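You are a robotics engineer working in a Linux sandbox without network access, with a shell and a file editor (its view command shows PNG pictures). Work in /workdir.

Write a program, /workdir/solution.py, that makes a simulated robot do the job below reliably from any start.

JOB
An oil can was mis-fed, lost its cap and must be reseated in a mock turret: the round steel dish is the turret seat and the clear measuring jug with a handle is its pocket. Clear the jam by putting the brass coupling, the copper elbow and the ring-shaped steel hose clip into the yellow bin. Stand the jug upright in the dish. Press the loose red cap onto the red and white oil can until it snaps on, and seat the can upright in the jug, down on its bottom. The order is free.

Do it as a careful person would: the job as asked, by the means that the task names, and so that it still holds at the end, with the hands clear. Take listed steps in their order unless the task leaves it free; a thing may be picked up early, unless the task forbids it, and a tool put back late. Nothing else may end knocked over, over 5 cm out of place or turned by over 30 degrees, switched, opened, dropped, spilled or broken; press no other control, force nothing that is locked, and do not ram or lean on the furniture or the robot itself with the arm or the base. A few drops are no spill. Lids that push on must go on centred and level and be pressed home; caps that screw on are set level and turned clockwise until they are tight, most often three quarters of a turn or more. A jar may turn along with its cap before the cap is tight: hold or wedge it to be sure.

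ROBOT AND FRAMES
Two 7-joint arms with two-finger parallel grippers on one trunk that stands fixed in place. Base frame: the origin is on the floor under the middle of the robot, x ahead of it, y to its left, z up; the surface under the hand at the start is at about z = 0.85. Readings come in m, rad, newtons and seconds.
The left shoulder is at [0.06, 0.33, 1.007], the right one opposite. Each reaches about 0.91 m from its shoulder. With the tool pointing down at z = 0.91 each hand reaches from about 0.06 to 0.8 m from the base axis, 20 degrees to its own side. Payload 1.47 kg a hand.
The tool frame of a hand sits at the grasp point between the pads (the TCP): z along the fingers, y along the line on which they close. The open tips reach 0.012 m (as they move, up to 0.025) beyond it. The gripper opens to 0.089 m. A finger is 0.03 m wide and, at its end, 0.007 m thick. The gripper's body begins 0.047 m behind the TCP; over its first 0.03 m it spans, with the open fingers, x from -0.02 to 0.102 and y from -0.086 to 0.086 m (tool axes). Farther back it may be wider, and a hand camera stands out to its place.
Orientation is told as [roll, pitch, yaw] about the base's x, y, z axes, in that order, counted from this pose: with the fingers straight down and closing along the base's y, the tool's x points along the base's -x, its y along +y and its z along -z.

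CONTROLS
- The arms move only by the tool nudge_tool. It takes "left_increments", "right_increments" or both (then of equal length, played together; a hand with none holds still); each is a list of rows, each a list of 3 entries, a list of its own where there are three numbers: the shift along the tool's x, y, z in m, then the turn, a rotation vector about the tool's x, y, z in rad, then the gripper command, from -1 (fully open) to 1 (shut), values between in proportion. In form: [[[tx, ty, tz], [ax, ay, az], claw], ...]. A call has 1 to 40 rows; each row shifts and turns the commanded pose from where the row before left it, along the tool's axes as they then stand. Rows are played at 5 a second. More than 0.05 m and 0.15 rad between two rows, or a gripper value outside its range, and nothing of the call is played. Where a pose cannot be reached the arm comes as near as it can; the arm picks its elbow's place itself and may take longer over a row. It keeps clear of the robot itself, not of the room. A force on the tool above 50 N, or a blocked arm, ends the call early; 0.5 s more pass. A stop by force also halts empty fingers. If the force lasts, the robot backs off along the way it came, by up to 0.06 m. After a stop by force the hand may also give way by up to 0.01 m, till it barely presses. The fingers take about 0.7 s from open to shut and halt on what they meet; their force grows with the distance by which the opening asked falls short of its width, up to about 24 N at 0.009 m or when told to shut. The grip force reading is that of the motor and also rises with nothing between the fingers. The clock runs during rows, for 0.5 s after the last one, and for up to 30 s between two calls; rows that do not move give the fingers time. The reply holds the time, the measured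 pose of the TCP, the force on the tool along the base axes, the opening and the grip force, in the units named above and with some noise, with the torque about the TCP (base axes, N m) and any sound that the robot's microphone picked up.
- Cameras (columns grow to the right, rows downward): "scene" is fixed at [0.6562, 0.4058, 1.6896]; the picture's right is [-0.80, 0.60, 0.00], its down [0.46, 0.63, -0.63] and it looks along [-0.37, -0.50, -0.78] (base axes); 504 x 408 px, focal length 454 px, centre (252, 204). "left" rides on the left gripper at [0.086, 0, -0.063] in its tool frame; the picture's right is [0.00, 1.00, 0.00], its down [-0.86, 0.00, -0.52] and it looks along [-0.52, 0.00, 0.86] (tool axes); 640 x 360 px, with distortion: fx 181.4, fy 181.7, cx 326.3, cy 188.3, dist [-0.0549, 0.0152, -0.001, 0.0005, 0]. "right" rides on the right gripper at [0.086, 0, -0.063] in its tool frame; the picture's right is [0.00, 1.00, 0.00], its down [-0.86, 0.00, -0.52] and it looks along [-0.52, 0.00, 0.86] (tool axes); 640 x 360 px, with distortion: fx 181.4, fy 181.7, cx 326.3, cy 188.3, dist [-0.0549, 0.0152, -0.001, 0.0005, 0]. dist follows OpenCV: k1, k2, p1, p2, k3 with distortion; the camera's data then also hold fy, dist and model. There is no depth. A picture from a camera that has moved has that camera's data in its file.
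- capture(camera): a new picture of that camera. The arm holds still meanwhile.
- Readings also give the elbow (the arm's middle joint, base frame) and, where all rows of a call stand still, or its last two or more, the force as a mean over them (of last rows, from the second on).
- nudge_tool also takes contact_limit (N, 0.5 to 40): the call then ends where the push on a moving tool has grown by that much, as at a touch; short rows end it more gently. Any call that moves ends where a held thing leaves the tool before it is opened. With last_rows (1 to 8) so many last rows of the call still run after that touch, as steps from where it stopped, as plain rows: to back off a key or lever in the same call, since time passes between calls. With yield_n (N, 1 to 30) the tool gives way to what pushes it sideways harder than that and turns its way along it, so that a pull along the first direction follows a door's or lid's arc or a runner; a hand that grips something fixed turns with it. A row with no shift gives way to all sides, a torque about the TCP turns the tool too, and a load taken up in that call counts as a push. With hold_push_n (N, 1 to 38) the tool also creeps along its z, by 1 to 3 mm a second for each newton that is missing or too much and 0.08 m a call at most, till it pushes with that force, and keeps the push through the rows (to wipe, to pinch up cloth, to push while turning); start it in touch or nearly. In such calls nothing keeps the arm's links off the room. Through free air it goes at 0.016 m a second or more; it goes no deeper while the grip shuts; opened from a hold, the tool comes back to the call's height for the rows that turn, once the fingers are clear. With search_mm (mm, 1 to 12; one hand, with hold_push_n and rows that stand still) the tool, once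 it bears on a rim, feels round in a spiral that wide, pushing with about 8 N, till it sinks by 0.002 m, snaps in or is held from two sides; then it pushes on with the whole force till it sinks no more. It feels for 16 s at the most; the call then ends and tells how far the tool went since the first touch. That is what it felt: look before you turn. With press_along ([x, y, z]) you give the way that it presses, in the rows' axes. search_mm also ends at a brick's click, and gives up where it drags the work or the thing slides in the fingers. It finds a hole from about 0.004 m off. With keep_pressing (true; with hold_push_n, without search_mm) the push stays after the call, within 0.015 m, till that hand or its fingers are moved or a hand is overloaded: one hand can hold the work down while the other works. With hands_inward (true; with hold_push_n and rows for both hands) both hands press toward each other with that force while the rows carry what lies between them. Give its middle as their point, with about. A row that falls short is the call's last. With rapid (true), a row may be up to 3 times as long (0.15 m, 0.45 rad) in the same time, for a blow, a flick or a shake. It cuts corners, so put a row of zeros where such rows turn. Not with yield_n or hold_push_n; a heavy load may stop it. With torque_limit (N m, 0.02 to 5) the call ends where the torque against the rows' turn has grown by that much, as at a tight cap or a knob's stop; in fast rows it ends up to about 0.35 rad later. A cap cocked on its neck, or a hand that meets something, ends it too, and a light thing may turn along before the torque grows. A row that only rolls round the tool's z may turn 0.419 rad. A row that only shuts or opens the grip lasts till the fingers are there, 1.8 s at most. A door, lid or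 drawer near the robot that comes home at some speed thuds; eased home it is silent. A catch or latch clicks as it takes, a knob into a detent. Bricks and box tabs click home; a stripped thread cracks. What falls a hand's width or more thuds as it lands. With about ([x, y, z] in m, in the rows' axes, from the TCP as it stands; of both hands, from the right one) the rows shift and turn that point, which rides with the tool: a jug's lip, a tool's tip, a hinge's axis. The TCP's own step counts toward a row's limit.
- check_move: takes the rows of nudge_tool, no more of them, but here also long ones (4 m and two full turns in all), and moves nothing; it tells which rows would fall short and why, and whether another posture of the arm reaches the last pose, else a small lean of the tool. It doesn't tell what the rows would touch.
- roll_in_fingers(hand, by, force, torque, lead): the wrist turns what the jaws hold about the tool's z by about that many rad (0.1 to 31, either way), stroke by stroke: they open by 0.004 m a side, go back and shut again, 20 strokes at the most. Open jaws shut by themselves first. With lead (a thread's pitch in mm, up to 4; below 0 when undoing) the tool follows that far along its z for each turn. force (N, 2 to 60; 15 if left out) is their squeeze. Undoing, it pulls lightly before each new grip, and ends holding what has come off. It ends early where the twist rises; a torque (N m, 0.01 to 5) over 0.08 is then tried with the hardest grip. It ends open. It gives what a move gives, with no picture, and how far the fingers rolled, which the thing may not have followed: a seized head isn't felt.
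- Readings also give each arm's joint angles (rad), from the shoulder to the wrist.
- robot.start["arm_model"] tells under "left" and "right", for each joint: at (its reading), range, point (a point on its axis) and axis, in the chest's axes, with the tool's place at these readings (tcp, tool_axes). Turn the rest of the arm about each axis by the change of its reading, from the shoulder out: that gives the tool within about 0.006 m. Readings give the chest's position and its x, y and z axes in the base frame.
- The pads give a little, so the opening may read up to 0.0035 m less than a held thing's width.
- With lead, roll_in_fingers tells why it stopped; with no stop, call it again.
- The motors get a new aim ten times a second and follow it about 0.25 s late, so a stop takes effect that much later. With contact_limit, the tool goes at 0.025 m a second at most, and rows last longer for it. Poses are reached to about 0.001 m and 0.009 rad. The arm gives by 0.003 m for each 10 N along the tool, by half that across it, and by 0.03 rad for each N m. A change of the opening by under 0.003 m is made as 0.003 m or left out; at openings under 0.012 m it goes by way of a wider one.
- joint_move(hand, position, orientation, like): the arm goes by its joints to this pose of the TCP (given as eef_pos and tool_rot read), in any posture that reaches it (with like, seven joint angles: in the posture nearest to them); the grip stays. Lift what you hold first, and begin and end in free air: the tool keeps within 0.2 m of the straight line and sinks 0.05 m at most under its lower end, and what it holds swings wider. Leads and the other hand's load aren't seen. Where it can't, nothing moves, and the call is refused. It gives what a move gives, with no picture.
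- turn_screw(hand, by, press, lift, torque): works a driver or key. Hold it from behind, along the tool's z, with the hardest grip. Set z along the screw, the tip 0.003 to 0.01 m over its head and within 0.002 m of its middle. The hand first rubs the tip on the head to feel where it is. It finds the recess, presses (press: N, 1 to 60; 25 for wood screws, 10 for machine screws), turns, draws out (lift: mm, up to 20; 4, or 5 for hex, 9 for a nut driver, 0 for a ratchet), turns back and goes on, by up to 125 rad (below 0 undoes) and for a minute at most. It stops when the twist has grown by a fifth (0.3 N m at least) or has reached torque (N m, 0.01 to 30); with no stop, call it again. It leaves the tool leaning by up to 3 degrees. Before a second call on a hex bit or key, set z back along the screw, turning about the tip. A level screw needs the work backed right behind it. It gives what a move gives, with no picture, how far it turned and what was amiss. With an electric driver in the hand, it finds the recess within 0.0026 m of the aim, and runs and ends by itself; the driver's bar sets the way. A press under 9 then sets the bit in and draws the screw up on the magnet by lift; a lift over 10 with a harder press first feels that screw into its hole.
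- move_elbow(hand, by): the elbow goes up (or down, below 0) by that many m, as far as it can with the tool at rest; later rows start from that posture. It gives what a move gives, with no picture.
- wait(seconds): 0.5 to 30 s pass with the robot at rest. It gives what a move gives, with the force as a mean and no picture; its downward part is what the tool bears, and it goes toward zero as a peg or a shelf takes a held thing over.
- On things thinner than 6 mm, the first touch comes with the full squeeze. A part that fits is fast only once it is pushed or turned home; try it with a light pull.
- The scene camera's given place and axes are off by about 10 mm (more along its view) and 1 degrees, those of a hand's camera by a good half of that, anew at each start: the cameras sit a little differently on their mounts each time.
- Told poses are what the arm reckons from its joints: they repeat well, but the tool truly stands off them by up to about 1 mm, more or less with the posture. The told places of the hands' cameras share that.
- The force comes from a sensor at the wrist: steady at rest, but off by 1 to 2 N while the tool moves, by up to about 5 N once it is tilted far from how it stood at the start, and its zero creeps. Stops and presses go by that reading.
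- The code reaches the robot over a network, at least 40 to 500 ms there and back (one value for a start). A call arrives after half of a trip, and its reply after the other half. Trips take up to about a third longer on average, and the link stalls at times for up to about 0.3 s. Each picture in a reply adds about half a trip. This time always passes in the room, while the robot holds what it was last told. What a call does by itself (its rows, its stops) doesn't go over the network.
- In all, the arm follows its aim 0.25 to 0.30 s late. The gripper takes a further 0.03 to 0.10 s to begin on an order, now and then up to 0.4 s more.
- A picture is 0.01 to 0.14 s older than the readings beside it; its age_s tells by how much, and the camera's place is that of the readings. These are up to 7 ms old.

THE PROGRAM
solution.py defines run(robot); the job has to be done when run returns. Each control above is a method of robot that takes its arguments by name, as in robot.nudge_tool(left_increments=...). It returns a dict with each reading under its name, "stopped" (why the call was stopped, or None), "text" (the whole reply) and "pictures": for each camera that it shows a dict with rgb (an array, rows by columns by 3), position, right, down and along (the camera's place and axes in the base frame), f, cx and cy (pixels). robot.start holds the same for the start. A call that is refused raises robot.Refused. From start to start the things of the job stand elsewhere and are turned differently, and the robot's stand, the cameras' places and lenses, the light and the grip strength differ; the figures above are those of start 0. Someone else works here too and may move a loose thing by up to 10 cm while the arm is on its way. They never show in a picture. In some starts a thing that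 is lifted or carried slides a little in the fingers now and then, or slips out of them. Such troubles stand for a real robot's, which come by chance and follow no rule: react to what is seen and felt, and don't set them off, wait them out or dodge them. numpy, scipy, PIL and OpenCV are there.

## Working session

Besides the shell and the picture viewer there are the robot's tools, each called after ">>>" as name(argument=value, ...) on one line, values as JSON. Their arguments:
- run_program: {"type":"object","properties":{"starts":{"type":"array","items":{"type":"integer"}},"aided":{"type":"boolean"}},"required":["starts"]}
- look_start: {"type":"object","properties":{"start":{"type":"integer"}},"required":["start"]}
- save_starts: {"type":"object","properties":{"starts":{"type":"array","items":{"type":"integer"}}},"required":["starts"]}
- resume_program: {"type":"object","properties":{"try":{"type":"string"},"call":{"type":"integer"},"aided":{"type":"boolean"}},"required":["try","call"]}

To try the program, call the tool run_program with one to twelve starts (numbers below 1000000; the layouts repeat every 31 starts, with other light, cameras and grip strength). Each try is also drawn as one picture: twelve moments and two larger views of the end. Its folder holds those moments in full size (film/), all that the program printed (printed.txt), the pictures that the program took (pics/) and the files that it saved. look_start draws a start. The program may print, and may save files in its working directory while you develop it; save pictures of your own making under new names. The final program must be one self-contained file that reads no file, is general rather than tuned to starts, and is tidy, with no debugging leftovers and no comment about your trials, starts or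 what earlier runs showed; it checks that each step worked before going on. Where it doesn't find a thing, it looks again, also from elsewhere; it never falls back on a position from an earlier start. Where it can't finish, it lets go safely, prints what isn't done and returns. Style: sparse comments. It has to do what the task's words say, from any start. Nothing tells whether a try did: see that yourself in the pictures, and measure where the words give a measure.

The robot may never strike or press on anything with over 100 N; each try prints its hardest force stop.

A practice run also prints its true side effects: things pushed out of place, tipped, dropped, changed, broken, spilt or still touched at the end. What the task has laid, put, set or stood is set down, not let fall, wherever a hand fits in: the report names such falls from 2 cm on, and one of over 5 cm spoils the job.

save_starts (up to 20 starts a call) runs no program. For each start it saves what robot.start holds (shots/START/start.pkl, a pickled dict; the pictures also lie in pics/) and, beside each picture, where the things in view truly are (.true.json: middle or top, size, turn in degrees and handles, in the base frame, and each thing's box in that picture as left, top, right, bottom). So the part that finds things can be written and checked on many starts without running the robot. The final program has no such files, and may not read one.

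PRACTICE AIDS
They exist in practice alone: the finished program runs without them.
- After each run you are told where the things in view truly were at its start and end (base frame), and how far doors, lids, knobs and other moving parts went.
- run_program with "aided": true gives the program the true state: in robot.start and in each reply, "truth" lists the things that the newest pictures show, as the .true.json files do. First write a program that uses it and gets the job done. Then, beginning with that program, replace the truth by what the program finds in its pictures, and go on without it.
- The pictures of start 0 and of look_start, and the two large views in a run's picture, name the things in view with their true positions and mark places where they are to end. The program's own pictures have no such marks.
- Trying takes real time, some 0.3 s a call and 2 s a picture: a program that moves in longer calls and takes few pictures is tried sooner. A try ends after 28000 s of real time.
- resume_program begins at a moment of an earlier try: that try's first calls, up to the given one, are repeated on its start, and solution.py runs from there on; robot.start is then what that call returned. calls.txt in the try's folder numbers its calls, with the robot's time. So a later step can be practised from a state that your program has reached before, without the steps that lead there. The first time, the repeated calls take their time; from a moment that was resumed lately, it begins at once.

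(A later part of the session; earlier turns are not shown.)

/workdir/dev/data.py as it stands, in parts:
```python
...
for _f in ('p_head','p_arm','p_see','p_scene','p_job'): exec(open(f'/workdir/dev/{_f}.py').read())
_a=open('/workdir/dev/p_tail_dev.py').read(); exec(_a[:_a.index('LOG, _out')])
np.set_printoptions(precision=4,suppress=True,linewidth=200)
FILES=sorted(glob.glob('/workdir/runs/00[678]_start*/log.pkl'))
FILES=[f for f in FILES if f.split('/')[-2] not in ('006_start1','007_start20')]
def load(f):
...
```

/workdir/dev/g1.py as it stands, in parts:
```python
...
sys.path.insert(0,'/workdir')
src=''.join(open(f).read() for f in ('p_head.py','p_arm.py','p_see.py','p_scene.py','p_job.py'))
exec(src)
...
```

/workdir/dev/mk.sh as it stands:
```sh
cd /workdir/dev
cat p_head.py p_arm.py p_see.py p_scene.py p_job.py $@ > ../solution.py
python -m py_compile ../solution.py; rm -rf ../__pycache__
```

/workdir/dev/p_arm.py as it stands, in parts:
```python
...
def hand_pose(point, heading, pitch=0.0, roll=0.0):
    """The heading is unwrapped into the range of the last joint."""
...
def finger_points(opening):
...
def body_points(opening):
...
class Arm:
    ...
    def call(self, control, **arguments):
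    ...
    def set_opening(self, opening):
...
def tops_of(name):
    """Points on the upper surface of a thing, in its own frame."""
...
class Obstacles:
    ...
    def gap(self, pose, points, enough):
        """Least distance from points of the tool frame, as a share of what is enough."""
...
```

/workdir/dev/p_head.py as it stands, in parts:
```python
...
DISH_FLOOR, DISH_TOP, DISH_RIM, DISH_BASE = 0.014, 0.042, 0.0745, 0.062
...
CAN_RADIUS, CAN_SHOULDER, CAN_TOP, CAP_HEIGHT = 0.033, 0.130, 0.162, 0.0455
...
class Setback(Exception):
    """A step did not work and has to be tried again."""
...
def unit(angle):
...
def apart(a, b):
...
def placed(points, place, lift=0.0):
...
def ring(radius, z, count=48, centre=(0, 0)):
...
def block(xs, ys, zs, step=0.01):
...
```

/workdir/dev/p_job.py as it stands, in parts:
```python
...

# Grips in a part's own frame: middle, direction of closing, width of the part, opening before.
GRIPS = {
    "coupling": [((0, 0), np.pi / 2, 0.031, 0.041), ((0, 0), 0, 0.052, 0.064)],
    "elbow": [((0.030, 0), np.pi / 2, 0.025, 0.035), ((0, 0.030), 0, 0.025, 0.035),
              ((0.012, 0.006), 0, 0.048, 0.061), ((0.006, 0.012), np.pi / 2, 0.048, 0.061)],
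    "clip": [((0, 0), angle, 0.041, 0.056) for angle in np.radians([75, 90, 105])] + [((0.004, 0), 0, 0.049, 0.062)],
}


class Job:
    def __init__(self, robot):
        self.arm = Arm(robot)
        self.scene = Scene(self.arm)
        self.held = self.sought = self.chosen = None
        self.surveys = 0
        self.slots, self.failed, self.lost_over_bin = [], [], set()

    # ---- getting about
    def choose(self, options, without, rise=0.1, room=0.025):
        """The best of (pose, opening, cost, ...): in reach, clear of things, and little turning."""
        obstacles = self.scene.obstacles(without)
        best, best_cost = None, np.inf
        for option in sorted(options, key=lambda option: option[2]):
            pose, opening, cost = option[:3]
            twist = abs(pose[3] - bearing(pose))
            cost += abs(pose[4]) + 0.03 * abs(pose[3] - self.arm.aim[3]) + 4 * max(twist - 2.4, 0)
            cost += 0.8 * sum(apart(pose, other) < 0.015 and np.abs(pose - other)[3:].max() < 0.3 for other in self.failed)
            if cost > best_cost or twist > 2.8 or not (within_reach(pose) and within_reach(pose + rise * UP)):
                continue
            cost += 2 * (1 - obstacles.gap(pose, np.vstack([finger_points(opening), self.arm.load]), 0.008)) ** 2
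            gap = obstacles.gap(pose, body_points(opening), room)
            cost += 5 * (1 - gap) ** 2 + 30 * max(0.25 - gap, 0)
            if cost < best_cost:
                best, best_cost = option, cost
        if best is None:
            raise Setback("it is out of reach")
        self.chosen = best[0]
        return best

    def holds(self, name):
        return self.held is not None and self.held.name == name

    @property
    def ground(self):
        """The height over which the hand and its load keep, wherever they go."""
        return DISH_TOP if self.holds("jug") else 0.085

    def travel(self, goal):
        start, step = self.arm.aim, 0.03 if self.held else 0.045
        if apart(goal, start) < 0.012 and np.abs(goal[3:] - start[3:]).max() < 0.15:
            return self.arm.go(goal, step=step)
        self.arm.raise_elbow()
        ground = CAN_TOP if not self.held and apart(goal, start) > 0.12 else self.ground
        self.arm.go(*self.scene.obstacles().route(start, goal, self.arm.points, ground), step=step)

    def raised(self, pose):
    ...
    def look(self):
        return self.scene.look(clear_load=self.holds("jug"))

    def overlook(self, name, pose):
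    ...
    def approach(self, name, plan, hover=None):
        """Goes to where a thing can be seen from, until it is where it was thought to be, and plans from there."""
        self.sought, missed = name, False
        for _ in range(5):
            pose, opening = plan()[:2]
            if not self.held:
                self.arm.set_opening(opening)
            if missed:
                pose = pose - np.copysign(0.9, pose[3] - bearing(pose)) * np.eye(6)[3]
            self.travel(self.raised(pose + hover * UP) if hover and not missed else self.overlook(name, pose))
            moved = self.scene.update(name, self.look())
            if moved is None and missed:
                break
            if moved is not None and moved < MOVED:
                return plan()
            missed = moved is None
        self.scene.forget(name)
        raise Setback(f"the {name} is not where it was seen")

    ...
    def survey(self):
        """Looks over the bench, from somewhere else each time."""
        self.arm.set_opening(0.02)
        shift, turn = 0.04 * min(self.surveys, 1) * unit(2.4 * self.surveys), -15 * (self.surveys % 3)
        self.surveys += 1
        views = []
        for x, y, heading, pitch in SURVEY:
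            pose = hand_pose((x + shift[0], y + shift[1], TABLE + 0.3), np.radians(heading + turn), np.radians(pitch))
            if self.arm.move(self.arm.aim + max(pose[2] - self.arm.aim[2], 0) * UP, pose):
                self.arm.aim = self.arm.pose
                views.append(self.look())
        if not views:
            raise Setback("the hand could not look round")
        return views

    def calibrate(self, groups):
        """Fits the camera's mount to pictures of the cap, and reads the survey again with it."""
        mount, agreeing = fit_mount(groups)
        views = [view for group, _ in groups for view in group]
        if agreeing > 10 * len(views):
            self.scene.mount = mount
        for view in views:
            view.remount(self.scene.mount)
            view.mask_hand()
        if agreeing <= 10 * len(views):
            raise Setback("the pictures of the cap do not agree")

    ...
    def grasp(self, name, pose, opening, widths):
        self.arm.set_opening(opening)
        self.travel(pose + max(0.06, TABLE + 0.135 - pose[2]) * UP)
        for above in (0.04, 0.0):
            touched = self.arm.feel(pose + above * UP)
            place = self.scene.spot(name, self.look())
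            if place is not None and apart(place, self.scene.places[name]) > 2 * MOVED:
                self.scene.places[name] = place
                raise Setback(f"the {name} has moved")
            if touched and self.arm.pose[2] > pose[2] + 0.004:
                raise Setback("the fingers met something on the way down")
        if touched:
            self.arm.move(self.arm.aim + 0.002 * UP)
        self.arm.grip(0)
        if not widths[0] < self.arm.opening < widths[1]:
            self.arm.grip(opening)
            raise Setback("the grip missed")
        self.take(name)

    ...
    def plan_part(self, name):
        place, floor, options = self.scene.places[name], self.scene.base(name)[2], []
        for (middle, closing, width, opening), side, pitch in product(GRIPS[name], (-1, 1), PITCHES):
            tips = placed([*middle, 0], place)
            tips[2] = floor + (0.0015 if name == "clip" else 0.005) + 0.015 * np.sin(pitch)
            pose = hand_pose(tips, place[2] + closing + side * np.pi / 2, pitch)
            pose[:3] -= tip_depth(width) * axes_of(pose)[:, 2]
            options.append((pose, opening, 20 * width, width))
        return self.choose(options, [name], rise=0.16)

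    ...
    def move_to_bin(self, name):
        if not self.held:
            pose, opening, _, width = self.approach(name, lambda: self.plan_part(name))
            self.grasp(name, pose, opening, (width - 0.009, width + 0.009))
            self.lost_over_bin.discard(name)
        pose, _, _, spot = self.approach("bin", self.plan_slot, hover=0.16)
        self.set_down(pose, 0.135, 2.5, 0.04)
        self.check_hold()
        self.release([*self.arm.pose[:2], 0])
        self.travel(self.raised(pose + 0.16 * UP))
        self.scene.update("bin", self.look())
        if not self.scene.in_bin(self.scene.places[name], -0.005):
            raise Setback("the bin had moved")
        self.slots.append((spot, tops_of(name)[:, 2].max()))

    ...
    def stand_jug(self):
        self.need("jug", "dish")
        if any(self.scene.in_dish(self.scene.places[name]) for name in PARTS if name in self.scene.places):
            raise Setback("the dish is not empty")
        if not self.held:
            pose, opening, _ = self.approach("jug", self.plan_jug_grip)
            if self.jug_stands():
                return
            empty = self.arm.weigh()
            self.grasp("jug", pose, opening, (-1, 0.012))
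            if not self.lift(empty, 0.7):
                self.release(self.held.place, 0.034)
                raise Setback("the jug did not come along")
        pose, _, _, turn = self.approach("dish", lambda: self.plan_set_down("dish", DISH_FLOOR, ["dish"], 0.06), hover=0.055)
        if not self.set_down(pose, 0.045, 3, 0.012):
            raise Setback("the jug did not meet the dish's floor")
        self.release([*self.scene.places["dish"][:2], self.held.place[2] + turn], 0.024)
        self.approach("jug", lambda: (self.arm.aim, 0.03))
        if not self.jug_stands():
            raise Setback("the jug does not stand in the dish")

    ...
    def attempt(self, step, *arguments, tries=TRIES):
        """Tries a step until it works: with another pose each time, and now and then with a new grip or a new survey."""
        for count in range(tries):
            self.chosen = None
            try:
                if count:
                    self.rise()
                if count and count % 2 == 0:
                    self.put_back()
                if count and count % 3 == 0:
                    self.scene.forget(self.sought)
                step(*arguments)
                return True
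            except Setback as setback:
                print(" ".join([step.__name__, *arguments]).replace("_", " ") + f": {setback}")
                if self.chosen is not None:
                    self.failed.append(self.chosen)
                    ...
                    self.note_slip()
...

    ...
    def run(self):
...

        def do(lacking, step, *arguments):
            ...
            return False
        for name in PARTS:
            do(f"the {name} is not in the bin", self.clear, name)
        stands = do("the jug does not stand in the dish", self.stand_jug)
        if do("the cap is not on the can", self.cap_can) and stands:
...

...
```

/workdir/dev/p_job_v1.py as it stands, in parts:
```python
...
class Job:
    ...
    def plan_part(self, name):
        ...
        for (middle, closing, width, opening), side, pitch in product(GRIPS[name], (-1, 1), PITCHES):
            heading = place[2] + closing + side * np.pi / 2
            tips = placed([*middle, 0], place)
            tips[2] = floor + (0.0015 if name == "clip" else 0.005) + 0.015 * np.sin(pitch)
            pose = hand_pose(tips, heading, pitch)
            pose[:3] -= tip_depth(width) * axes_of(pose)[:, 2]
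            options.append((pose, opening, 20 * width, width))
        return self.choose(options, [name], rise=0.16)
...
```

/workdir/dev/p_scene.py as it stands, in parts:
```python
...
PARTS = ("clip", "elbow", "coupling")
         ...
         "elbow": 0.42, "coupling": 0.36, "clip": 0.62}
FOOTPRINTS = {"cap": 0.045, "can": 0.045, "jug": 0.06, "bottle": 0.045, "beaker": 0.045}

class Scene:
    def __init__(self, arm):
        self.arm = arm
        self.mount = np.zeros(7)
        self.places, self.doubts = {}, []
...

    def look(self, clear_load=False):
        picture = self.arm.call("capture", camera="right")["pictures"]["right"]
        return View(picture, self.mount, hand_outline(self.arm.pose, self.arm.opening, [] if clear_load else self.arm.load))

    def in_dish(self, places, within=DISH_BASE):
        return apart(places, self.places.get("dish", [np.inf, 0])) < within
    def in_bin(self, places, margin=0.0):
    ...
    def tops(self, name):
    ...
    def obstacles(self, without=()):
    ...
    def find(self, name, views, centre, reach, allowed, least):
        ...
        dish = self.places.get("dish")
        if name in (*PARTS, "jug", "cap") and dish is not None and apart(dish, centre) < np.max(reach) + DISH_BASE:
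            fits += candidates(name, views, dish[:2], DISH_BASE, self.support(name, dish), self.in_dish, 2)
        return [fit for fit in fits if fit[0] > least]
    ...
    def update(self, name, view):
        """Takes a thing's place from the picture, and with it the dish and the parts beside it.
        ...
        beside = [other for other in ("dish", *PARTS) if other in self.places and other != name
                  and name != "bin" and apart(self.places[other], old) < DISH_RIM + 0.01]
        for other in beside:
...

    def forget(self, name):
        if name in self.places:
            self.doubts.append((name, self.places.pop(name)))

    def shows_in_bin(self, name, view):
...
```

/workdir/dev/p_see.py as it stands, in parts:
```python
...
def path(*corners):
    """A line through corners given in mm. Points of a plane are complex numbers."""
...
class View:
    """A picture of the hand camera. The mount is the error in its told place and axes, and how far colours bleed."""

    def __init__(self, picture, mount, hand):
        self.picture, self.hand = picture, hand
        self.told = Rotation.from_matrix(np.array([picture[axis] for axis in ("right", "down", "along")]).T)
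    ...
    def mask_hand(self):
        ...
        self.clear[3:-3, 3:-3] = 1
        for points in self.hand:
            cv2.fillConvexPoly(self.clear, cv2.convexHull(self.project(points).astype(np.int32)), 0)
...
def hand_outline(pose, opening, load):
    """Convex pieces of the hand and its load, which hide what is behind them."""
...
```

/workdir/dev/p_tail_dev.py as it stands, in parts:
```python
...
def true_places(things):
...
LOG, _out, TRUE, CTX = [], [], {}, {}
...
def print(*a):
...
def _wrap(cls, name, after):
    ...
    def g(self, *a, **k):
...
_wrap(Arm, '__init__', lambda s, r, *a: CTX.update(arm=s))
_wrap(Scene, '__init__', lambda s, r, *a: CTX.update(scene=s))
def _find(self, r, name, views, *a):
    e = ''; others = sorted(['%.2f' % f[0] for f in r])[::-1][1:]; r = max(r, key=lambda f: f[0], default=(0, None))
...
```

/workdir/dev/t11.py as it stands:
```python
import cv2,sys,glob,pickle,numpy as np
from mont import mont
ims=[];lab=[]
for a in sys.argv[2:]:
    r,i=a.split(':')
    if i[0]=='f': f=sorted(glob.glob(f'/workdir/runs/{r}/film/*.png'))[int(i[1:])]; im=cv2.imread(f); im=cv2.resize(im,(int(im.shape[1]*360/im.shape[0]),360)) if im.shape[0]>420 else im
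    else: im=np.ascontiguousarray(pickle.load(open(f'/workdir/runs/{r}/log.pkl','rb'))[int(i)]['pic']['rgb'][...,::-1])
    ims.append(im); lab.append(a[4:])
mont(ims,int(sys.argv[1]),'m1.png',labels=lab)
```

View /workdir/dev/m1.png

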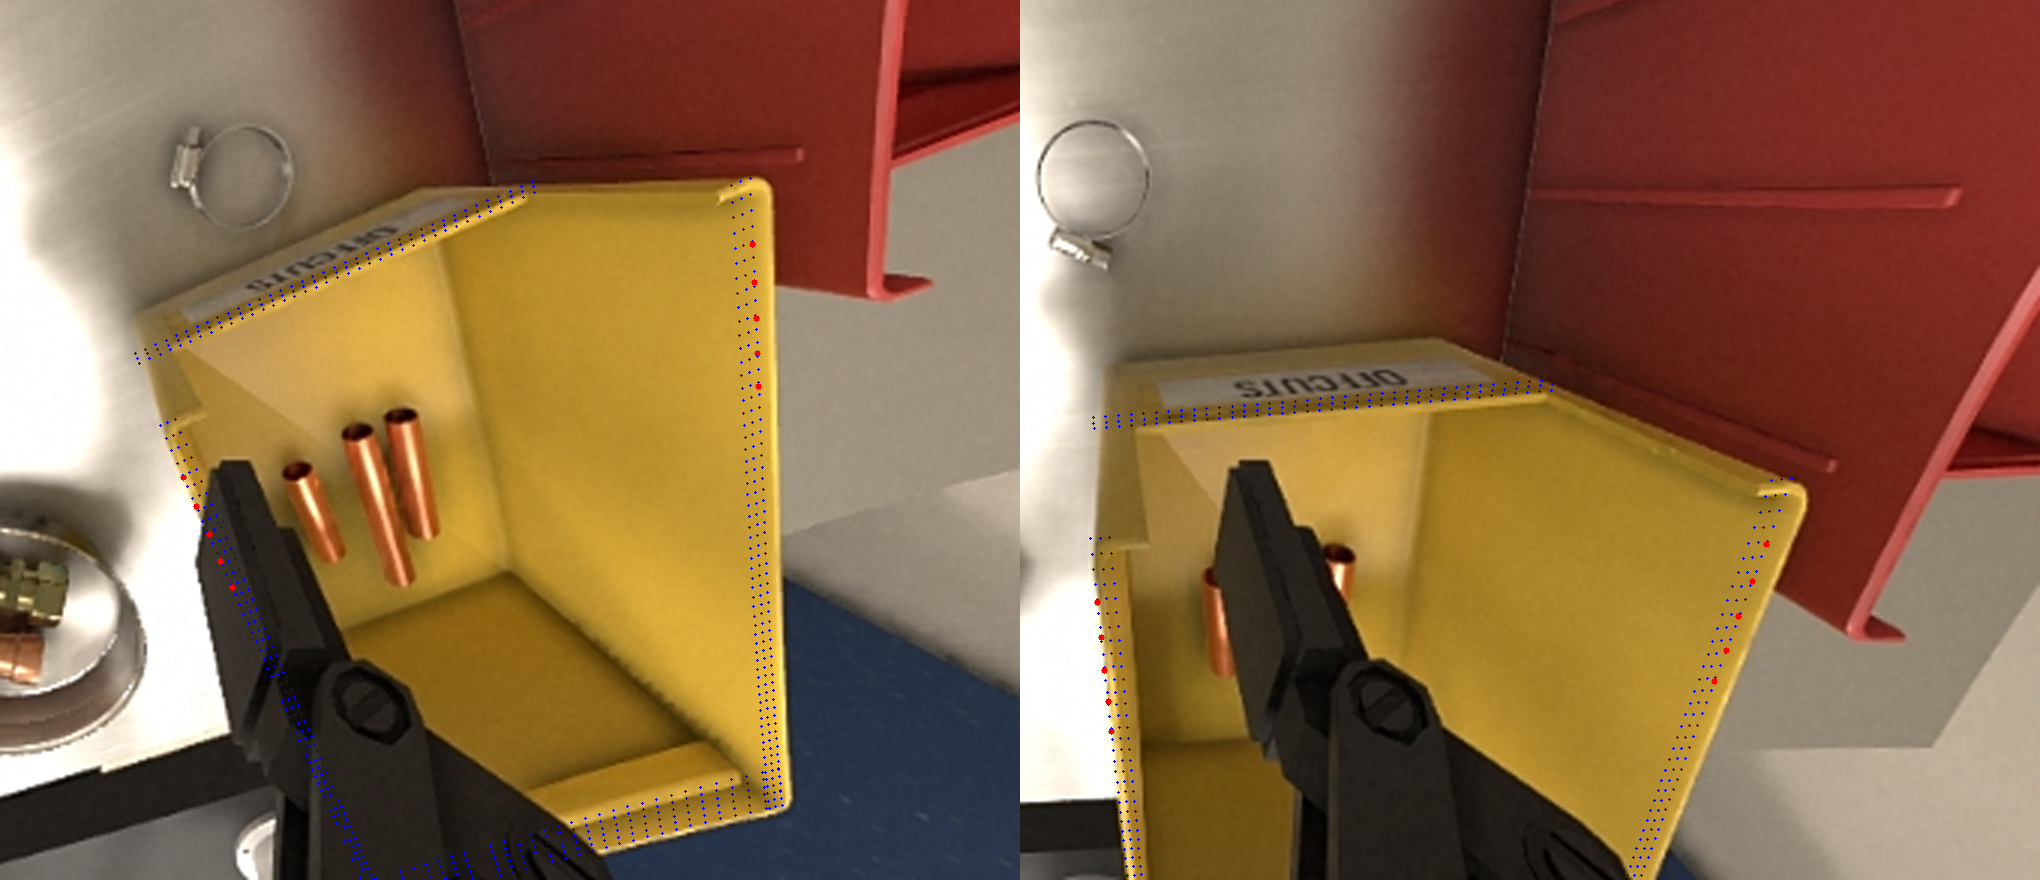

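```bash
cd /workdir/dev; python - <<'EOF'
def sub(f, a, b):
    s=open(f).read(); assert s.count(a)==1, (f,a,s.count(a)); open(f,'w').write(s.replace(a,b))
sub('p_job.py','''    "clip": [((0, 0), angle, 0.041, 0.056) for angle in np.radians([75, 90, 105])] + [((0.004, 0), 0, 0.049, 0.062)],
''','''    "clip": [((0, 0), angle, 0.041, 0.056) for angle in np.radians([75, 90, 105])]
    + [(0.005 * unit(angle), angle, 0.051, 0.064) for angle in np.radians(range(-45, 46, 15))],
''')
sub('p_job.py','''            tips = placed([*middle, 0], place)
            tips[2] = floor + (0.0015 if name == "clip" else 0.005) + 0.015 * np.sin(pitch)
            pose = hand_pose(tips, place[2] + closing + side * np.pi / 2, pitch)
''','''            heading = place[2] + closing + side * np.pi / 2
            # A leaning hand grips with the low corners of its fingertips.
            tips = placed([*middle, 0], place) + [*0.0135 * pitch * unit(heading), 0]
            tips[2] = floor + (0.0015 if name == "clip" else 0.005) + 0.015 * np.sin(pitch)
            pose = hand_pose(tips, heading, pitch)
''')
sub('p_job.py','''            cost += 2 * (1 - obstacles.gap(pose, np.vstack([finger_points(opening), self.arm.load]), 0.008)) ** 2
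''','''            gap = obstacles.gap(pose, np.vstack([finger_points(opening), self.arm.load]), 0.008)
            cost += (8 if self.held else 3) * (1 - gap) ** 2
''')
EOF
cat > g2.py <<'EOF'
from data import *
import json
def layouts():
    out={}
    for s in range(31):
        fs=glob.glob(f'/workdir/shots/{s}/**/*.true.json',recursive=True)
        T=[]
        for f in fs:
            j=json.load(open(f)); T+= j if isinstance(j,list) else j['things']
        for f in glob.glob('/workdir/runs/01[23]_start*/log.pkl')+FILES:
            if int(f.split('start')[1].split('/')[0])%31==s:
                k=f+'.t0'
                if not os.path.exists(k): pickle.dump([t for l in load(f)[:7] for t in l['truth']],open(k,'wb'))
                T=pickle.load(open(k,'rb'))+T
        if not T: continue
        p=true_places(T); bins=[t for t in T if t['name']=='parts bin']
        red=max(bins,key=lambda t:t['centre'][0])
        out[s]=(p,np.array([*red['centre'][:2],np.radians(red['yaw']-90)]) if apart(red['centre'],p['bin'])>.05 else None)
    return out
class R:
    start=pickle.load(open('/workdir/shots/0/start.pkl','rb')); Refused=Exception
def job_for(p,red):
    j=Job(R); j.scene.places={k:v.copy() for k,v in p.items()}
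    if red is not None: j.scene.red_tops=placed(block((-.1165,.1165),(-.074,.074),[.125],.008),red)
    return j
def gaps(j,o,without):
    ob=j.scene.obstacles(without)
    return ob.gap(o[0],np.vstack([finger_points(o[1]),j.arm.load]),.03)*30,ob.gap(o[0],body_points(o[1]),.03)*30
if __name__=='__main__':
    LAY=layouts(); pickle.dump(LAY,open('lay.pkl','wb'))
    for s,(p,red) in LAY.items():
        j=job_for(p,red); line=f'{s:2d} {red is not None:d}'
        for n in PARTS:
            if n not in p: continue
            o=j.plan_part(n); line+=f' | {n[:4]} h{np.degrees(o[0][3]):5.0f} p{np.degrees(o[0][4]):3.0f} w{o[3]*1000:3.0f} gaps %4.1f %4.1f'%gaps(j,o,[n])
            j.scene.places.pop(n)
        print(line)
    p,red=LAY[14]; j=job_for(p,red); print(gaps(j,(np.array([ 0.7541,-0.3944,0.8775,-0.0873,0.2094,0]),.056),['clip']),gaps(j,(np.array([ 0.7541,-0.3944,0.9063,-0.0873,0.2094,0]),.056),['clip']))
EOF
time python g2.py
```

```text
 0 1 | clip h  -81 p  0 w 41 gaps 30.0 20.4 | elbo h   89 p  0 w 48 gaps 10.9 29.9 | coup h   89 p  0 w 52 gaps  5.3 25.8
 1 1 | clip h  140 p  0 w 41 gaps 30.0 30.0 | elbo h   90 p  0 w 48 gaps 11.2 30.0 | coup h    0 p  0 w 31 gaps  4.8 23.2
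 2 1 | clip h   18 p 12 w 41 gaps 17.4 15.4 | elbo h    1 p  0 w 48 gaps 10.9 29.9 | coup h   91 p  0 w 31 gaps  4.7 24.5
 3 1 | clip h   86 p  0 w 41 gaps 30.0 23.7 | elbo h  103 p  0 w 48 gaps 11.6 30.0 | coup h   13 p  0 w 31 gaps  4.8 24.6
 4 1 | clip h  117 p 36 w 41 gaps 30.0 25.6 | elbo h   71 p  0 w 48 gaps 10.7 29.9 | coup h  -19 p  0 w 31 gaps  4.9 24.6
 5 1 | clip h   51 p  0 w 41 gaps 30.0 30.0 | elbo h   76 p  0 w 48 gaps 11.4 30.0 | coup h  -14 p  0 w 31 gaps  4.8 24.6
 6 1 | clip h   11 p  0 w 41 gaps 30.0 30.0 | elbo h   50 p  0 w 48 gaps 11.6 30.0 | coup h  140 p  0 w 31 gaps  4.8 24.6
 7 1 | clip h  139 p  0 w 41 gaps 30.0 27.3 | elbo h   20 p  0 w 48 gaps 11.0 30.0 | coup h  110 p  0 w 31 gaps  4.9 24.6
 8 1 | clip h   30 p  0 w 41 gaps 30.0 30.0 | elbo h   89 p  0 w 48 gaps 10.9 29.9 | coup h   -1 p  0 w 31 gaps  4.7 24.5
 9 1 | clip h   88 p  0 w 41 gaps 30.0 27.4 | elbo h   68 p  0 w 48 gaps 11.0 30.0 | coup h  158 p  0 w 31 gaps  4.7 24.5
10 1 | clip h  107 p  0 w 41 gaps 30.0 30.0 | elbo h  119 p  0 w 48 gaps 11.0 29.9 | coup h   29 p  0 w 31 gaps  4.7 24.5
11 1 | clip h   42 p  0 w 41 gaps 30.0 30.0 | elbo h   76 p  0 w 48 gaps 11.4 30.0 | coup h   76 p  0 w 52 gaps  5.6 27.2
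12 1 | clip h    4 p  0 w 41 gaps 30.0 30.0 | elbo h   17 p  0 w 48 gaps 11.2 30.0 | coup h  107 p  0 w 31 gaps  4.6 24.4
13 1 | clip h   16 p 12 w 41 gaps 22.8 20.5 | elbo h  106 p  0 w 48 gaps 10.9 30.0 | coup h   16 p  0 w 31 gaps  4.7 24.5
14 1 | clip h  -24 p 12 w 41 gaps 30.0  4.7 | elbo h  142 p  0 w 48 gaps 11.2 30.0 | coup h   52 p  0 w 31 gaps  4.5 24.3
15 1 | clip h  135 p  0 w 41 gaps 30.0 30.0 | elbo h   73 p  0 w 48 gaps 10.9 30.0 | coup h  -17 p  0 w 31 gaps  4.6 24.4
16 1 | clip h  150 p  0 w 51 gaps 29.8 26.3 | elbo h   92 p  0 w 48 gaps 11.2 30.0 | coup h    2 p  0 w 31 gaps  4.8 24.2
17 1 | clip h  124 p  0 w 41 gaps 30.0 26.5 | elbo h    6 p  0 w 48 gaps 11.1 30.0 | coup h   96 p  0 w 31 gaps  4.7 24.5
18 1 | clip h  -77 p  0 w 41 gaps 30.0 27.3 | elbo h   -4 p  0 w 48 gaps 11.2 30.0 | coup h   86 p  0 w 31 gaps  4.8 24.5
19 0 | clip h   97 p  0 w 41 gaps 30.0 30.0 | elbo h  126 p  0 w 48 gaps 10.7 29.8 | coup h   36 p  0 w 31 gaps  4.7 24.5
20 1 | clip h -149 p 36 w 51 gaps 21.4 26.2 | elbo h   -1 p  0 w 48 gaps 11.5 16.9 | coup h   89 p  0 w 31 gaps  4.7 24.5
21 1 | clip h   54 p  0 w 41 gaps 30.0 30.0 | elbo h   90 p  0 w 48 gaps 11.2 30.0 | coup h    0 p  0 w 31 gaps  4.8 24.6
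22 1 | clip h  134 p  0 w 41 gaps 30.0 30.0 | elbo h  144 p  0 w 48 gaps 10.8 29.9 | coup h   54 p  0 w 31 gaps  4.7 24.5
23 1 | clip h   53 p  0 w 41 gaps 30.0 24.1 | elbo h  105 p  0 w 48 gaps 11.4 30.0 | coup h   15 p  0 w 31 gaps  4.7 24.5
24 1 | clip h  -42 p 12 w 51 gaps 30.0 28.7 | elbo h   90 p  0 w 48 gaps 11.2 30.0 | coup h   90 p  0 w 52 gaps  5.7 27.2
25 1 | clip h  113 p  0 w 41 gaps 30.0 30.0 | elbo h   -3 p  0 w 48 gaps 11.4 30.0 | coup h   87 p  0 w 31 gaps  4.7 24.5
27 1 | clip h -113 p 12 w 51 gaps 16.9 22.1 | elbo h   -9 p  0 w 48 gaps 10.8 29.9 | coup h   81 p  0 w 31 gaps  4.6 24.4
28 1 | clip h   12 p  0 w 41 gaps 30.0 30.0 | elbo h   90 p  0 w 48 gaps 11.2 30.0 | coup h    0 p  0 w 31 gaps  4.8 24.6
29 1 | clip h   24 p  0 w 41 gaps 30.0 30.0 | elbo h   87 p  0 w 48 gaps 11.4 30.0 | coup h   -3 p  0 w 31 gaps  4.7 24.5
30 1 | clip h   21 p  0 w 41 gaps 30.0 30.0 | elbo h  102 p  0 w 48 gaps 11.3 26.8 | coup h   12 p  0 w 31 gaps  5.0 24.7
(30.0, np.float64(1.4074000045223263)) (30.0, np.float64(4.962253800818588))
real	0m10.222s
user	0m8.286s
sys	0m1.491s
```

```bash
cd /workdir/dev; cat > g3.py <<'EOF'
from g2 import *
import g2, data
LAY=pickle.load(open('lay.pkl','rb'))
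base=[((0, 0), a, 0.041, 0.056) for a in np.radians([75, 90, 105])]+[(0.005*unit(a),a,0.051,0.064) for a in np.radians(range(-45,46,15))]
v1=base+[(0.003*unit(a),a,0.045,0.06) for a in np.radians([-60,60])]
v2=v1+[(0.0164*unit(a),a,0.008,0.026) for a in np.radians(range(60,301,15))]
V={'0':base,'1':v1,'2':v2}[sys.argv[1]]
data.GRIPS['clip']=V
rng=np.random.default_rng(0); bad=n=0; P=[]
for s,(p,red) in LAY.items():
    for k in range(8):
        j=job_for(p,red); c=p['clip'].copy()
        if k:
            ob=j.scene.obstacles(['clip'])
            while True:
                c=p['clip']+[*(rng.uniform(0,.1)*unit(rng.uniform(0,7))),rng.uniform(0,7)]
                if ob.tree.query(placed(tops_of('clip'),c))[0].min()>.003 and not j.scene.in_bin(c) and not j.scene.in_dish(c,.08): break
        j.scene.places['clip']=c; n+=1
        try: o=j.plan_part('clip'); g=gaps(j,o,['clip'])
        except Setback: o=(np.zeros(6),0,0,0); g=(0,0)
        P.append(o[0][4])
        if g[0]<2 or g[1]<6: bad+=1; print(s,k,c,'h%.0f p%.0f w%.0f'%(*np.degrees(o[0][3:5]),o[3]*1000),'%.1f %.1f'%g)
print(bad,n,np.bincount(np.rint(np.degrees(P)/12).astype(int)))
EOF
(python g3.py 1 > o1.txt &  python g3.py 2 > o2.txt; wait); cat o1.txt; cat o2.txt
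```

```text
2 4 [ 0.5103 -0.3016  0.0631] h109 p48 w51 1.6 16.1
13 3 [ 0.4872 -0.2314  2.7592] h128 p48 w45 0.6 11.9
14 0 [ 0.7572 -0.3939 -3.5605] h-24 p12 w41 30.0 4.7
14 4 [ 0.7582 -0.3917  2.6235] h-30 p24 w41 27.0 4.0
20 7 [ 0.4263 -0.4072  5.602 ] h-144 p48 w51 0.8 20.6
5 240 [174  19  14  22  11]
20 7 [ 0.4263 -0.4072  5.602 ] h-159 p48 w8 1.9 27.9
1 240 [181  18  19  14   8]
```

```bash
cd /workdir/dev; python - <<'EOF'
def sub(f, a, b):
    s=open(f).read(); assert s.count(a)==1, (f,a,s.count(a)); open(f,'w').write(s.replace(a,b))
s=open('p_job.py').read()
a=s.index("# Grips in a part's own frame"); b=s.index("class Job:")
s=s[:a]+'''# Grips in a part's own frame: middle, direction of closing, width of the part, opening before, cost.
GRIPS = {
    "coupling": [((0, 0), np.pi / 2, 0.031, 0.041, 0), ((0, 0), 0, 0.052, 0.064, 0.5)],
    "elbow": [((0.030, 0), np.pi / 2, 0.025, 0.035, 0), ((0, 0.030), 0, 0.025, 0.035, 0),
              ((0.012, 0.006), 0, 0.048, 0.061, 0.3), ((0.006, 0.012), np.pi / 2, 0.048, 0.061, 0.3)],
    "clip": [*[((0, 0), angle, 0.041, 0.056, 0) for angle in np.radians([75, 90, 105])],
             *[(0.005 * unit(angle), angle, 0.049, 0.064, 0.4) for angle in np.radians(range(-60, 61, 15))],
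             *[(0.0164 * unit(angle), angle, 0.008, 0.026, 0.6) for angle in np.radians(range(60, 301, 15))]],
}


'''+s[b:]
open('p_job.py','w').write(s)
sub('p_job.py','for (middle, closing, width, opening), side, pitch in','for (middle, closing, width, opening, cost), side, pitch in')
sub('p_job.py','options.append((pose, opening, 20 * width, width))','options.append((pose, opening, cost, width))')
sub('p_job.py','(width - 0.009, width + 0.009))','(max(width - 0.009, 0.001), width + 0.009))')
sub('p_job.py','''        if not widths[0] < self.arm.opening < widths[1]:
''','''        if not widths[0] < self.arm.opening < widths[1]:
            if self.arm.opening < 0.001:
                self.scene.doubt(name)
''')
sub('p_job.py','''        self.scene.forget(name)
        raise Setback(f"the {name} is not where it was seen")''','''        self.scene.doubt(name)
        del self.scene.places[name]
        raise Setback(f"the {name} is not where it was seen")''')
sub('p_job.py','self.scene.forget(self.sought)','self.scene.places.pop(self.sought, None)')
sub('p_scene.py','''    def forget(self, name):
        if name in self.places:
            self.doubts.append((name, self.places.pop(name)))
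''','''    def doubt(self, name):
        self.doubts.append((name, self.places[name]))
''')
sub('p_job.py','''        return self.scene.look(clear_load=self.holds("jug"))
''','''        """The hand and its load are masked, but not the clear jug; so is the can, whose top looks like the clip."""
        hidden = hand_outline(self.arm.pose, self.arm.opening, [] if self.holds("jug") else self.arm.load)
        if self.sought == "clip" and "can" in self.scene.places:
            hidden.append(np.vstack([self.scene.tops("can"), ring(CAN_RADIUS, 0) + self.scene.base("can")]))
        return View(self.arm.call("capture", camera="right")["pictures"]["right"], self.scene.mount, hidden)
''')
sub('p_job.py','''        self.arm.set_opening(0.02)
        shift''','''        self.sought = None
        self.arm.set_opening(0.02)
        shift''')
sub('p_job.py','self.scene = Scene(self.arm)','self.scene = Scene()')
sub('p_scene.py','''    def __init__(self, arm):
        self.arm = arm
''','''    def __init__(self):
''')
sub('p_scene.py','''    def look(self, clear_load=False):
        picture = self.arm.call("capture", camera="right")["pictures"]["right"]
        return View(picture, self.mount, hand_outline(self.arm.pose, self.arm.opening, [] if clear_load else self.arm.load))

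''','')
sub('p_scene.py','''        if name in (*PARTS, "jug", "cap") and dish is not None and apart(dish, centre) < np.max(reach) + DISH_BASE:
''','''        room = self.jam in ([], ["clip"]) if name == "clip" else name in (*PARTS, "jug", "cap")
        if room and dish is not None and apart(dish, centre) < np.max(reach) + DISH_BASE:
''')
sub('p_scene.py','''    def in_dish(self''','''    @property
    def jam(self):
        """The parts that lie in the dish."""
        return [name for name in PARTS if name in self.places and self.in_dish(self.places[name])]

    def in_dish(self''')
sub('p_job.py','''        if any(self.scene.in_dish(self.scene.places[name]) for name in PARTS if name in self.scene.places):
''','''        if self.scene.jam:
''')
sub('p_scene.py','"can": 0.045,','"can": 0.065,')
sub('p_scene.py','''                  and name != "bin" and apart''','''                  and name in (*PARTS, "jug", "dish") and apart''')
sub('p_job.py','''        for name in PARTS:
            do(f"the {name} is not in the bin", self.clear, name)
''','''        for name in PARTS * 2:
            if name in self.scene.wanted and not self.attempt(self.clear, name, tries=6):
                self.attempt(self.stand_clear, tries=2)
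        undone += [f"the {name} is not in the bin" for name in PARTS if name in self.scene.wanted]
''')
sub('p_see.py','''    def __init__(self, picture, mount, hand):
        self.picture, self.hand = picture, hand''','''    def __init__(self, picture, mount, hidden):
        self.picture, self.hidden = picture, hidden''')
sub('p_see.py','for points in self.hand:','for points in self.hidden:')
import re
for f in ('p_see.py','p_job.py'):
    s=open(f).read().replace('mask_hand','mask'); open(f,'w').write(s)
sub('p_tail_dev.py',"_wrap(Scene, '__init__', lambda s, r, *a: CTX.update(scene=s))","_wrap(Scene, '__init__', lambda s, r, *a: CTX.update(scene=s))\nimport os")
EOF
grep -n "FOOTPRINTS" p_*.py | grep -v _v[12]; sed -n '/def update/,/def doubt/p' p_scene.py
```

```text
p_scene.py:11:FOOTPRINTS = {"cap": 0.045, "can": 0.065, "jug": 0.06, "bottle": 0.045, "beaker": 0.045}
p_scene.py:71:                clear = [apart(places, self.places[other]) > size for other, size in FOOTPRINTS.items() if other in self.places]
    def update(self, name, view):
        """Takes a thing's place from the picture, and with it the dish and the parts beside it.

        Returns how far it has moved, or None if it is not seen.
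        """
        old = self.places[name]
        beside = [other for other in ("dish", *PARTS) if other in self.places and other != name
                  and name in (*PARTS, "jug", "dish") and apart(self.places[other], old) < DISH_RIM + 0.01]
        for other in beside:
            place = self.spot(other, view)
            if place is not None:
                self.places[other] = place
        place = self.spot(name, view)
        if place is None:
            return None
        if name == "jug" and apart(place, old) < 0.006:
            place[2] = old[2]
        self.places[name] = place
        if name == "cap":
            base, agreeing = fit_cap(view, self.base(name), 2)
            if agreeing > 12:
                place[:2] = base[:2]
        return apart(place, old)

    def doubt(self, name):
```

```bash
cd /workdir/dev; cat > p_tail_pinch.py <<'EOF'

GRIPS['clip'] = GRIPS['clip'][12:]
def _only(self):
    self.attempt(self.get_bearings, tries=3)
    self.attempt(self.clear, 'clip')
    self.attempt(self.stand_clear, tries=2)
Job.run = _only
EOF
sh mk.sh p_tail_dev.py p_tail_pinch.py
```

```text
(no output)
```

>>> run_program(starts=[76,51,58,35], aided=true)

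```text
start 76: the program ran to its end; ended at 114 s after 39 calls; force stops 0; side effects: none; picture: runs/014_start76/film.png
truly, at the start (base frame, m): fluxed brass coupling middle [0.587, -0.284, 0.878], turned 52.0 degrees; parts bin middle [0.57, -0.463, 0.912], turned 90.0 degrees; copper elbow middle [0.541, -0.248, 0.876], turned 52.0 degrees; hose clip middle [0.753, -0.392, 0.856], turned -114.0 degrees; measuring jug middle [0.476, 0.066, 0.922], turned -88.0 degrees; steel parts dish middle [0.563, -0.265, 0.871], turned 52.0 degrees; penetrating oil can middle [0.708, -0.003, 0.931], turned 69.0 degrees; lid middle [0.51, -0.1, 0.873], turned 0.0 degrees
truly, at the end (base frame, m): fluxed brass coupling middle [0.587, -0.284, 0.878], turned 52.0 degrees; parts bin middle [0.57, -0.463, 0.912], turned 90.0 degrees; copper elbow middle [0.541, -0.248, 0.876], turned 52.0 degrees; hose clip middle [0.642, -0.446, 0.86], turned 32.0 degrees; measuring jug middle [0.476, 0.066, 0.922], turned -88.0 degrees; steel parts dish middle [0.563, -0.265, 0.871], turned 52.0 degrees; penetrating oil can middle [0.708, -0.003, 0.931], turned 69.0 degrees; copper pipe offcut middle [0.552, -0.438, 0.862], turned 3.0 degrees; copper pipe offcut middle [0.54, -0.47, 0.862], turned 0.0 degrees; copper pipe offcut middle [0.552, -0.49, 0.862], turned -3.0 degrees; parts bin middle [0.76, -0.633, 0.912], turned -90.0 degrees; washer middle [0.74, -0.663, 0.855], turned 0.0 degrees; washer middle [0.77, -0.663, 0.855], turned 0.0 degrees; washer middle [0.797, -0.662, 0.855], turned 0.0 degrees
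truly, parts that move: kitchen scale tare button slides from 0 (shut) to 2 (open) mm: -0 at the start, -0 to -0 on the way, -0 at the end

start 51: the program ran to its end; ended at 105 s after 37 calls; force stops 0; side effects: none; picture: runs/014_start51/film.png
truly, at the start (base frame, m): fluxed brass coupling middle [0.352, -0.177, 0.878], turned -91.0 degrees; parts bin middle [0.322, -0.397, 0.912], turned 7.0 degrees; copper elbow middle [0.41, -0.179, 0.876], turned -91.0 degrees; hose clip middle [0.45, -0.353, 0.856], turned 166.0 degrees; measuring jug middle [0.478, 0.152, 0.922], turned -103.0 degrees; steel parts dish middle [0.382, -0.178, 0.871], turned -91.0 degrees; penetrating oil can middle [0.595, -0.119, 0.931], turned -34.0 degrees; lid middle [0.36, -0.05, 0.873], turned 0.0 degrees; copper pipe offcut middle [0.311, -0.368, 0.862], turned -83.0 degrees; copper pipe offcut middle [0.344, -0.376, 0.862], turned -80.0 degrees; copper pipe offcut middle [0.293, -0.382, 0.862], turned -86.0 degrees; washing-up liquid middle [0.67, -0.01, 0.962], turned -90.0 degrees
truly, at the end (base frame, m): fluxed brass coupling middle [0.352, -0.177, 0.878], turned -91.0 degrees; parts bin middle [0.322, -0.397, 0.912], turned 7.0 degrees; copper elbow middle [0.41, -0.179, 0.876], turned -91.0 degrees; hose clip middle [0.355, -0.462, 0.86], turned -85.0 degrees; measuring jug middle [0.478, 0.152, 0.922], turned -103.0 degrees; steel parts dish middle [0.382, -0.178, 0.871], turned -91.0 degrees; penetrating oil can middle [0.595, -0.119, 0.931], turned -34.0 degrees; copper pipe offcut middle [0.344, -0.376, 0.862], turned -80.0 degrees; copper pipe offcut middle [0.311, -0.368, 0.862], turned -83.0 degrees; copper pipe offcut middle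 [0.293, -0.382, 0.862], turned -86.0 degrees; washer middle [0.561, -0.545, 0.855], turned 0.0 degrees; washer middle [0.561, -0.574, 0.855], turned 0.0 degrees; parts bin middle [0.61, -0.572, 0.912], turned -90.0 degrees; washer middle [0.59, -0.543, 0.855], turned 0.0 degrees; kitchen scale tare button middle [0.384, 0.375, 0.869], slid to -0.0 (shut 0.0, open 0.002); washer middle [0.559, -0.603, 0.855], turned 0.0 degrees
truly, parts that move: kitchen scale tare button slides from 0 (shut) to 2 (open) mm: -0 at the start, -0 to -0 on the way, -0 at the end

start 58: the program ran to its end; ended at 87 s after 37 calls; force stops 0; side effects: none; picture: runs/014_start58/film.png
truly, at the start (base frame, m): fluxed brass coupling middle [0.409, -0.268, 0.878], turned 81.0 degrees; parts bin middle [0.37, -0.49, 0.912], turned 90.0 degrees; copper elbow middle [0.351, -0.259, 0.876], turned 81.0 degrees; hose clip middle [0.544, -0.407, 0.856], turned -98.0 degrees; measuring jug middle [0.383, 0.164, 0.922], turned -173.0 degrees; steel parts dish middle [0.379, -0.263, 0.871], turned 81.0 degrees; penetrating oil can middle [0.529, 0.014, 0.931], turned 170.0 degrees; lid middle [0.36, -0.1, 0.873], turned 0.0 degrees; washing-up liquid middle [0.67, -0.06, 0.962], turned -90.0 degrees; kitchen scale tare button middle [0.384, 0.325, 0.869], slid to -0.0 (shut 0.0, open 0.002); copper pipe offcut middle [0.352, -0.465, 0.862], turned 3.0 degrees; funnel middle [0.69, 0.14, 0.912], turned 30.0 degrees; copper pipe offcut middle [0.34, -0.497, 0.862], turned 0.0 degrees
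truly, at the end (base frame, m): fluxed brass coupling middle [0.409, -0.268, 0.878], turned 81.0 degrees; parts bin middle [0.37, -0.49, 0.912], turned 90.0 degrees; copper elbow middle [0.351, -0.259, 0.876], turned 81.0 degrees; hose clip middle [0.405, -0.459, 0.86], turned -33.0 degrees; measuring jug middle [0.383, 0.164, 0.922], turned -173.0 degrees; steel parts dish middle [0.379, -0.263, 0.871], turned 81.0 degrees; penetrating oil can middle [0.529, 0.014, 0.931], turned 170.0 degrees; copper pipe offcut middle [0.352, -0.465, 0.862], turned 3.0 degrees; copper pipe offcut middle [0.34, -0.497, 0.862], turned 0.0 degrees; copper pipe offcut middle [0.352, -0.517, 0.862], turned -3.0 degrees; parts bin middle [0.56, -0.66, 0.912], turned -90.0 degrees; washer middle [0.54, -0.69, 0.855], turned 0.0 degrees; washer middle [0.57, -0.69, 0.855], turned 0.0 degrees; kitchen scale tare button middle [0.384, 0.325, 0.869], slid to -0.0 (shut 0.0, open 0.002); washer middle [0.597, -0.689, 0.855], turned 0.0 degrees; kitchen scale middle [0.47, 0.38, 0.859], turned -90.0 degrees
truly, parts that move: kitchen scale tare button slides from 0 (shut) to 2 (open) mm: -0 at the start, -0 to -0 on the way, -0 at the end

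start 35: the program ran to its end; ended at 119 s after 48 calls; force stops 0; side effects: none; picture: runs/014_start35/film.png
truly, at the start (base frame, m): fluxed brass coupling middle [0.381, -0.285, 0.878], turned -19.0 degrees; parts bin middle [0.419, -0.49, 0.912], turned 90.0 degrees; copper elbow middle [0.4, -0.23, 0.876], turned -19.0 degrees; hose clip middle [0.574, -0.257, 0.856], turned -168.0 degrees; measuring jug middle [0.456, 0.108, 0.922], turned -63.0 degrees; steel parts dish middle [0.391, -0.257, 0.871], turned -19.0 degrees; penetrating oil can middle [0.54, -0.178, 0.931], turned 99.0 degrees; copper pipe offcut middle [0.401, -0.465, 0.862], turned 3.0 degrees; lid middle [0.41, -0.1, 0.873], turned 0.0 degrees; copper pipe offcut middle [0.389, -0.497, 0.862], turned 0.0 degrees; copper pipe offcut middle [0.401, -0.517, 0.862], turned -3.0 degrees; washing-up liquid middle [0.72, -0.06, 0.962], turned -90.0 degrees
truly, at the end (base frame, m): fluxed brass coupling middle [0.381, -0.285, 0.878], turned -19.0 degrees; parts bin middle [0.419, -0.49, 0.912], turned 90.0 degrees; copper elbow middle [0.4, -0.23, 0.876], turned -19.0 degrees; hose clip middle [0.453, -0.465, 0.868], turned -90.0 degrees; measuring jug middle [0.456, 0.108, 0.922], turned -63.0 degrees; steel parts dish middle [0.391, -0.257, 0.871], turned -19.0 degrees; penetrating oil can middle [0.54, -0.178, 0.931], turned 99.0 degrees; copper pipe offcut middle [0.4, -0.466, 0.862], turned 3.0 degrees; copper pipe offcut middle [0.389, -0.497, 0.862], turned 0.0 degrees; copper pipe offcut middle [0.401, -0.517, 0.862], turned -3.0 degrees; parts bin middle [0.609, -0.66, 0.912], turned -90.0 degrees; washer middle [0.589, -0.69, 0.855], turned 0.0 degrees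; washer middle [0.619, -0.69, 0.855], turned 0.0 degrees; washer middle [0.646, -0.689, 0.855], turned 0.0 degrees; kitchen scale tare button middle [0.434, 0.325, 0.869], slid to -0.0 (shut 0.0, open 0.002)
truly, parts that move: kitchen scale tare button slides from 0 (shut) to 2 (open) mm: -0 at the start, -0 to -0 on the way, -0 at the end
clear clip: the grip missed
```

```bash
cd /workdir; for s in 76 51 58 35; do echo == $s; cat runs/014_start$s/dbg.txt | cut -c1-150 | awk '/STEP clear clip/{p=1} p{print}' | grep -v "find bin"; done; cd dev; python t11.py 3 014_start35:11 014_start35:14 014_start35:15 014_start76:11 014_start51:11 014_start58:11
```

```text
== 76
  50.5 STEP clear clip
  50.5   choose [ 0.7724 -0.3821  0.88   -1.1345  0.6283  0.    ]
  73.5   find clip n1 pic 9 0.94 [ 0.7578 -0.3936  2.7925] err 0.6 0.2 3 0.34 0.31
  73.5   choose [ 0.7702 -0.3814  0.88   -1.1345  0.6283  0.    ]
  79.7   find clip n1 pic 10 0.59 [ 0.7575 -0.3932  3.3161] err 0.3 0.7 34 0.35 0.29
  83.0   find clip n1 pic 11 0.76 [ 0.7571 -0.3933  3.3161] err -0.1 0.5 34 0.24 0.20
  85.3 take clip 0.0035
  85.3   choose [ 0.6225 -0.4308  0.8865  1.5708  0.2269  0.    ]
  96.8   choose [ 0.6192 -0.4319  0.8865  1.5708  0.2269  0.    ]
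  99.6   touch [ 0.6205 -0.4341  0.8913] [-0.3, 0.0, 0.5]
 106.2 set_down True [ 0.0013 -0.0022  0.0048  0.0007 -0.0019  0.0039]
 111.1 STEP stand_clear
== 51
  49.7 STEP clear clip
  49.7   choose [ 0.4653 -0.362   0.8799 -2.0944  0.4189  0.    ]
  68.8   find clip n1 pic 9 1.03 [ 0.449  -0.3567  1.3963] err 0.1 0.8 4 0.54 0.49
  68.8   choose [ 0.4656 -0.3598  0.8799 -2.0071  0.4189  0.    ]
  75.0   find clip n1 pic 10 1.02 [ 0.4497 -0.3566  4.5379] err 0.9 0.9 -176 0.58 0.41
  78.2   find clip n1 pic 11 0.91 [ 0.4495 -0.3556  4.5379] err 0.6 1.8 -176 0.38 0.37
  80.7 take clip 0.0049
  80.7   choose [ 0.3603 -0.4435  0.8866  0.1222  0.2269  0.    ]
  89.7   choose [ 0.3617 -0.4426  0.8866  0.1222  0.2269  0.    ]
  91.6   touch [ 0.3611 -0.4432  0.8868] [0.1, -0.4, 1.2]
  98.4 set_down True [-0.0006 -0.0006  0.0002  0.0034 -0.0049  0.    ]
 103.1 STEP stand_clear
== 58
  44.3 STEP clear clip
  44.3   choose [ 0.5579 -0.4214  0.8759  0.6109  0.      0.    ]
  58.1   find clip n1 pic 9 0.68 [ 0.5488 -0.4075  2.9671] err 0.3 0.2 -1 0.38 0.37
  58.1   choose [ 0.5582 -0.4209  0.8759  0.6109  0.      0.    ]
  63.5   find clip n1 pic 10 0.81 [ 0.5457 -0.4079  0.6981] err -2.8 -0.3 -131 0.42 0.31
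  66.3   find clip n1 pic 11 0.60 [ 0.5432 -0.4094  2.618 ] err -5.4 -1.8 -21 0.37 0.31
  68.1 take clip 0.0096
  68.1   choose [ 0.4187 -0.4567  0.8868  1.5708  0.2269  0.    ]
  73.3   choose [ 0.4195 -0.4573  0.8868  1.5708  0.2269  0.    ]
  74.7   touch [ 0.4206 -0.4591  0.897 ] [-0.4, -0.3, -0.8]
  80.9 set_down True [ 0.0011 -0.0018  0.0102 -0.0052 -0.0049  0.    ]
  84.8 STEP stand_clear
== 35
  54.0 STEP clear clip
  54.0   choose [ 0.5899 -0.2694  0.8785  1.1345  0.2094  0.    ]
  67.8   find clip n1 pic 9 1.22 [ 0.5754 -0.2611  1.9199] err 0.4 0.4 8 0.50 0.27
  67.8   choose [ 0.5893 -0.27    0.8785  1.1345  0.2094  0.    ]
  74.0   find clip n1 pic 10 0.83 [ 0.5739 -0.2631  1.7453] err -1.0 -1.6 -1 0.31 0.29
  74.0   touch [ 0.5892 -0.2689  0.8817] [0.2, -0.7, 0.6]
  77.6   find clip n1 pic 11 0.73 [ 0.5733 -0.263   1.7453] err -1.6 -1.5 -1 0.45 0.25
  82.8 PRINT clear clip: the grip missed | [ 0.5893 -0.2694  0.8833  1.1352  0.213   0.0029] 0.026 None
  84.6   choose [ 0.5878 -0.2733  0.88    1.1345  0.6283  0.    ]
  86.9   find clip n1 pic 12 1.26 [ 0.5689 -0.2681  2.4435] err 0.9 -0.6 9 0.71 0.40
  86.9   choose [ 0.5787 -0.2819  0.8799  0.8727  0.4189  0.    ]
  93.7   find clip n1 pic 13 0.89 [ 0.5675 -0.268   2.4435] err -0.5 -0.5 9 0.48 0.37
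  96.9   find clip n1 pic 14 0.76 [ 0.5668 -0.2683  2.4435] err -1.2 -0.9 9 0.45 0.40
  99.5 take clip 0.0036
  99.5   choose [ 0.4686 -0.4573  0.8865  1.5708  0.2269  0.    ]
 104.0   choose [ 0.4694 -0.4582  0.8865  1.5708  0.2269  0.    ]
 105.8   touch [ 0.4699 -0.4573  0.8962] [0.6, -0.2, 0.7]
 112.2 set_down True [ 0.0005  0.0009  0.0097 -0.0043 -0.0019  0.0039]
 116.8 STEP stand_clear
```

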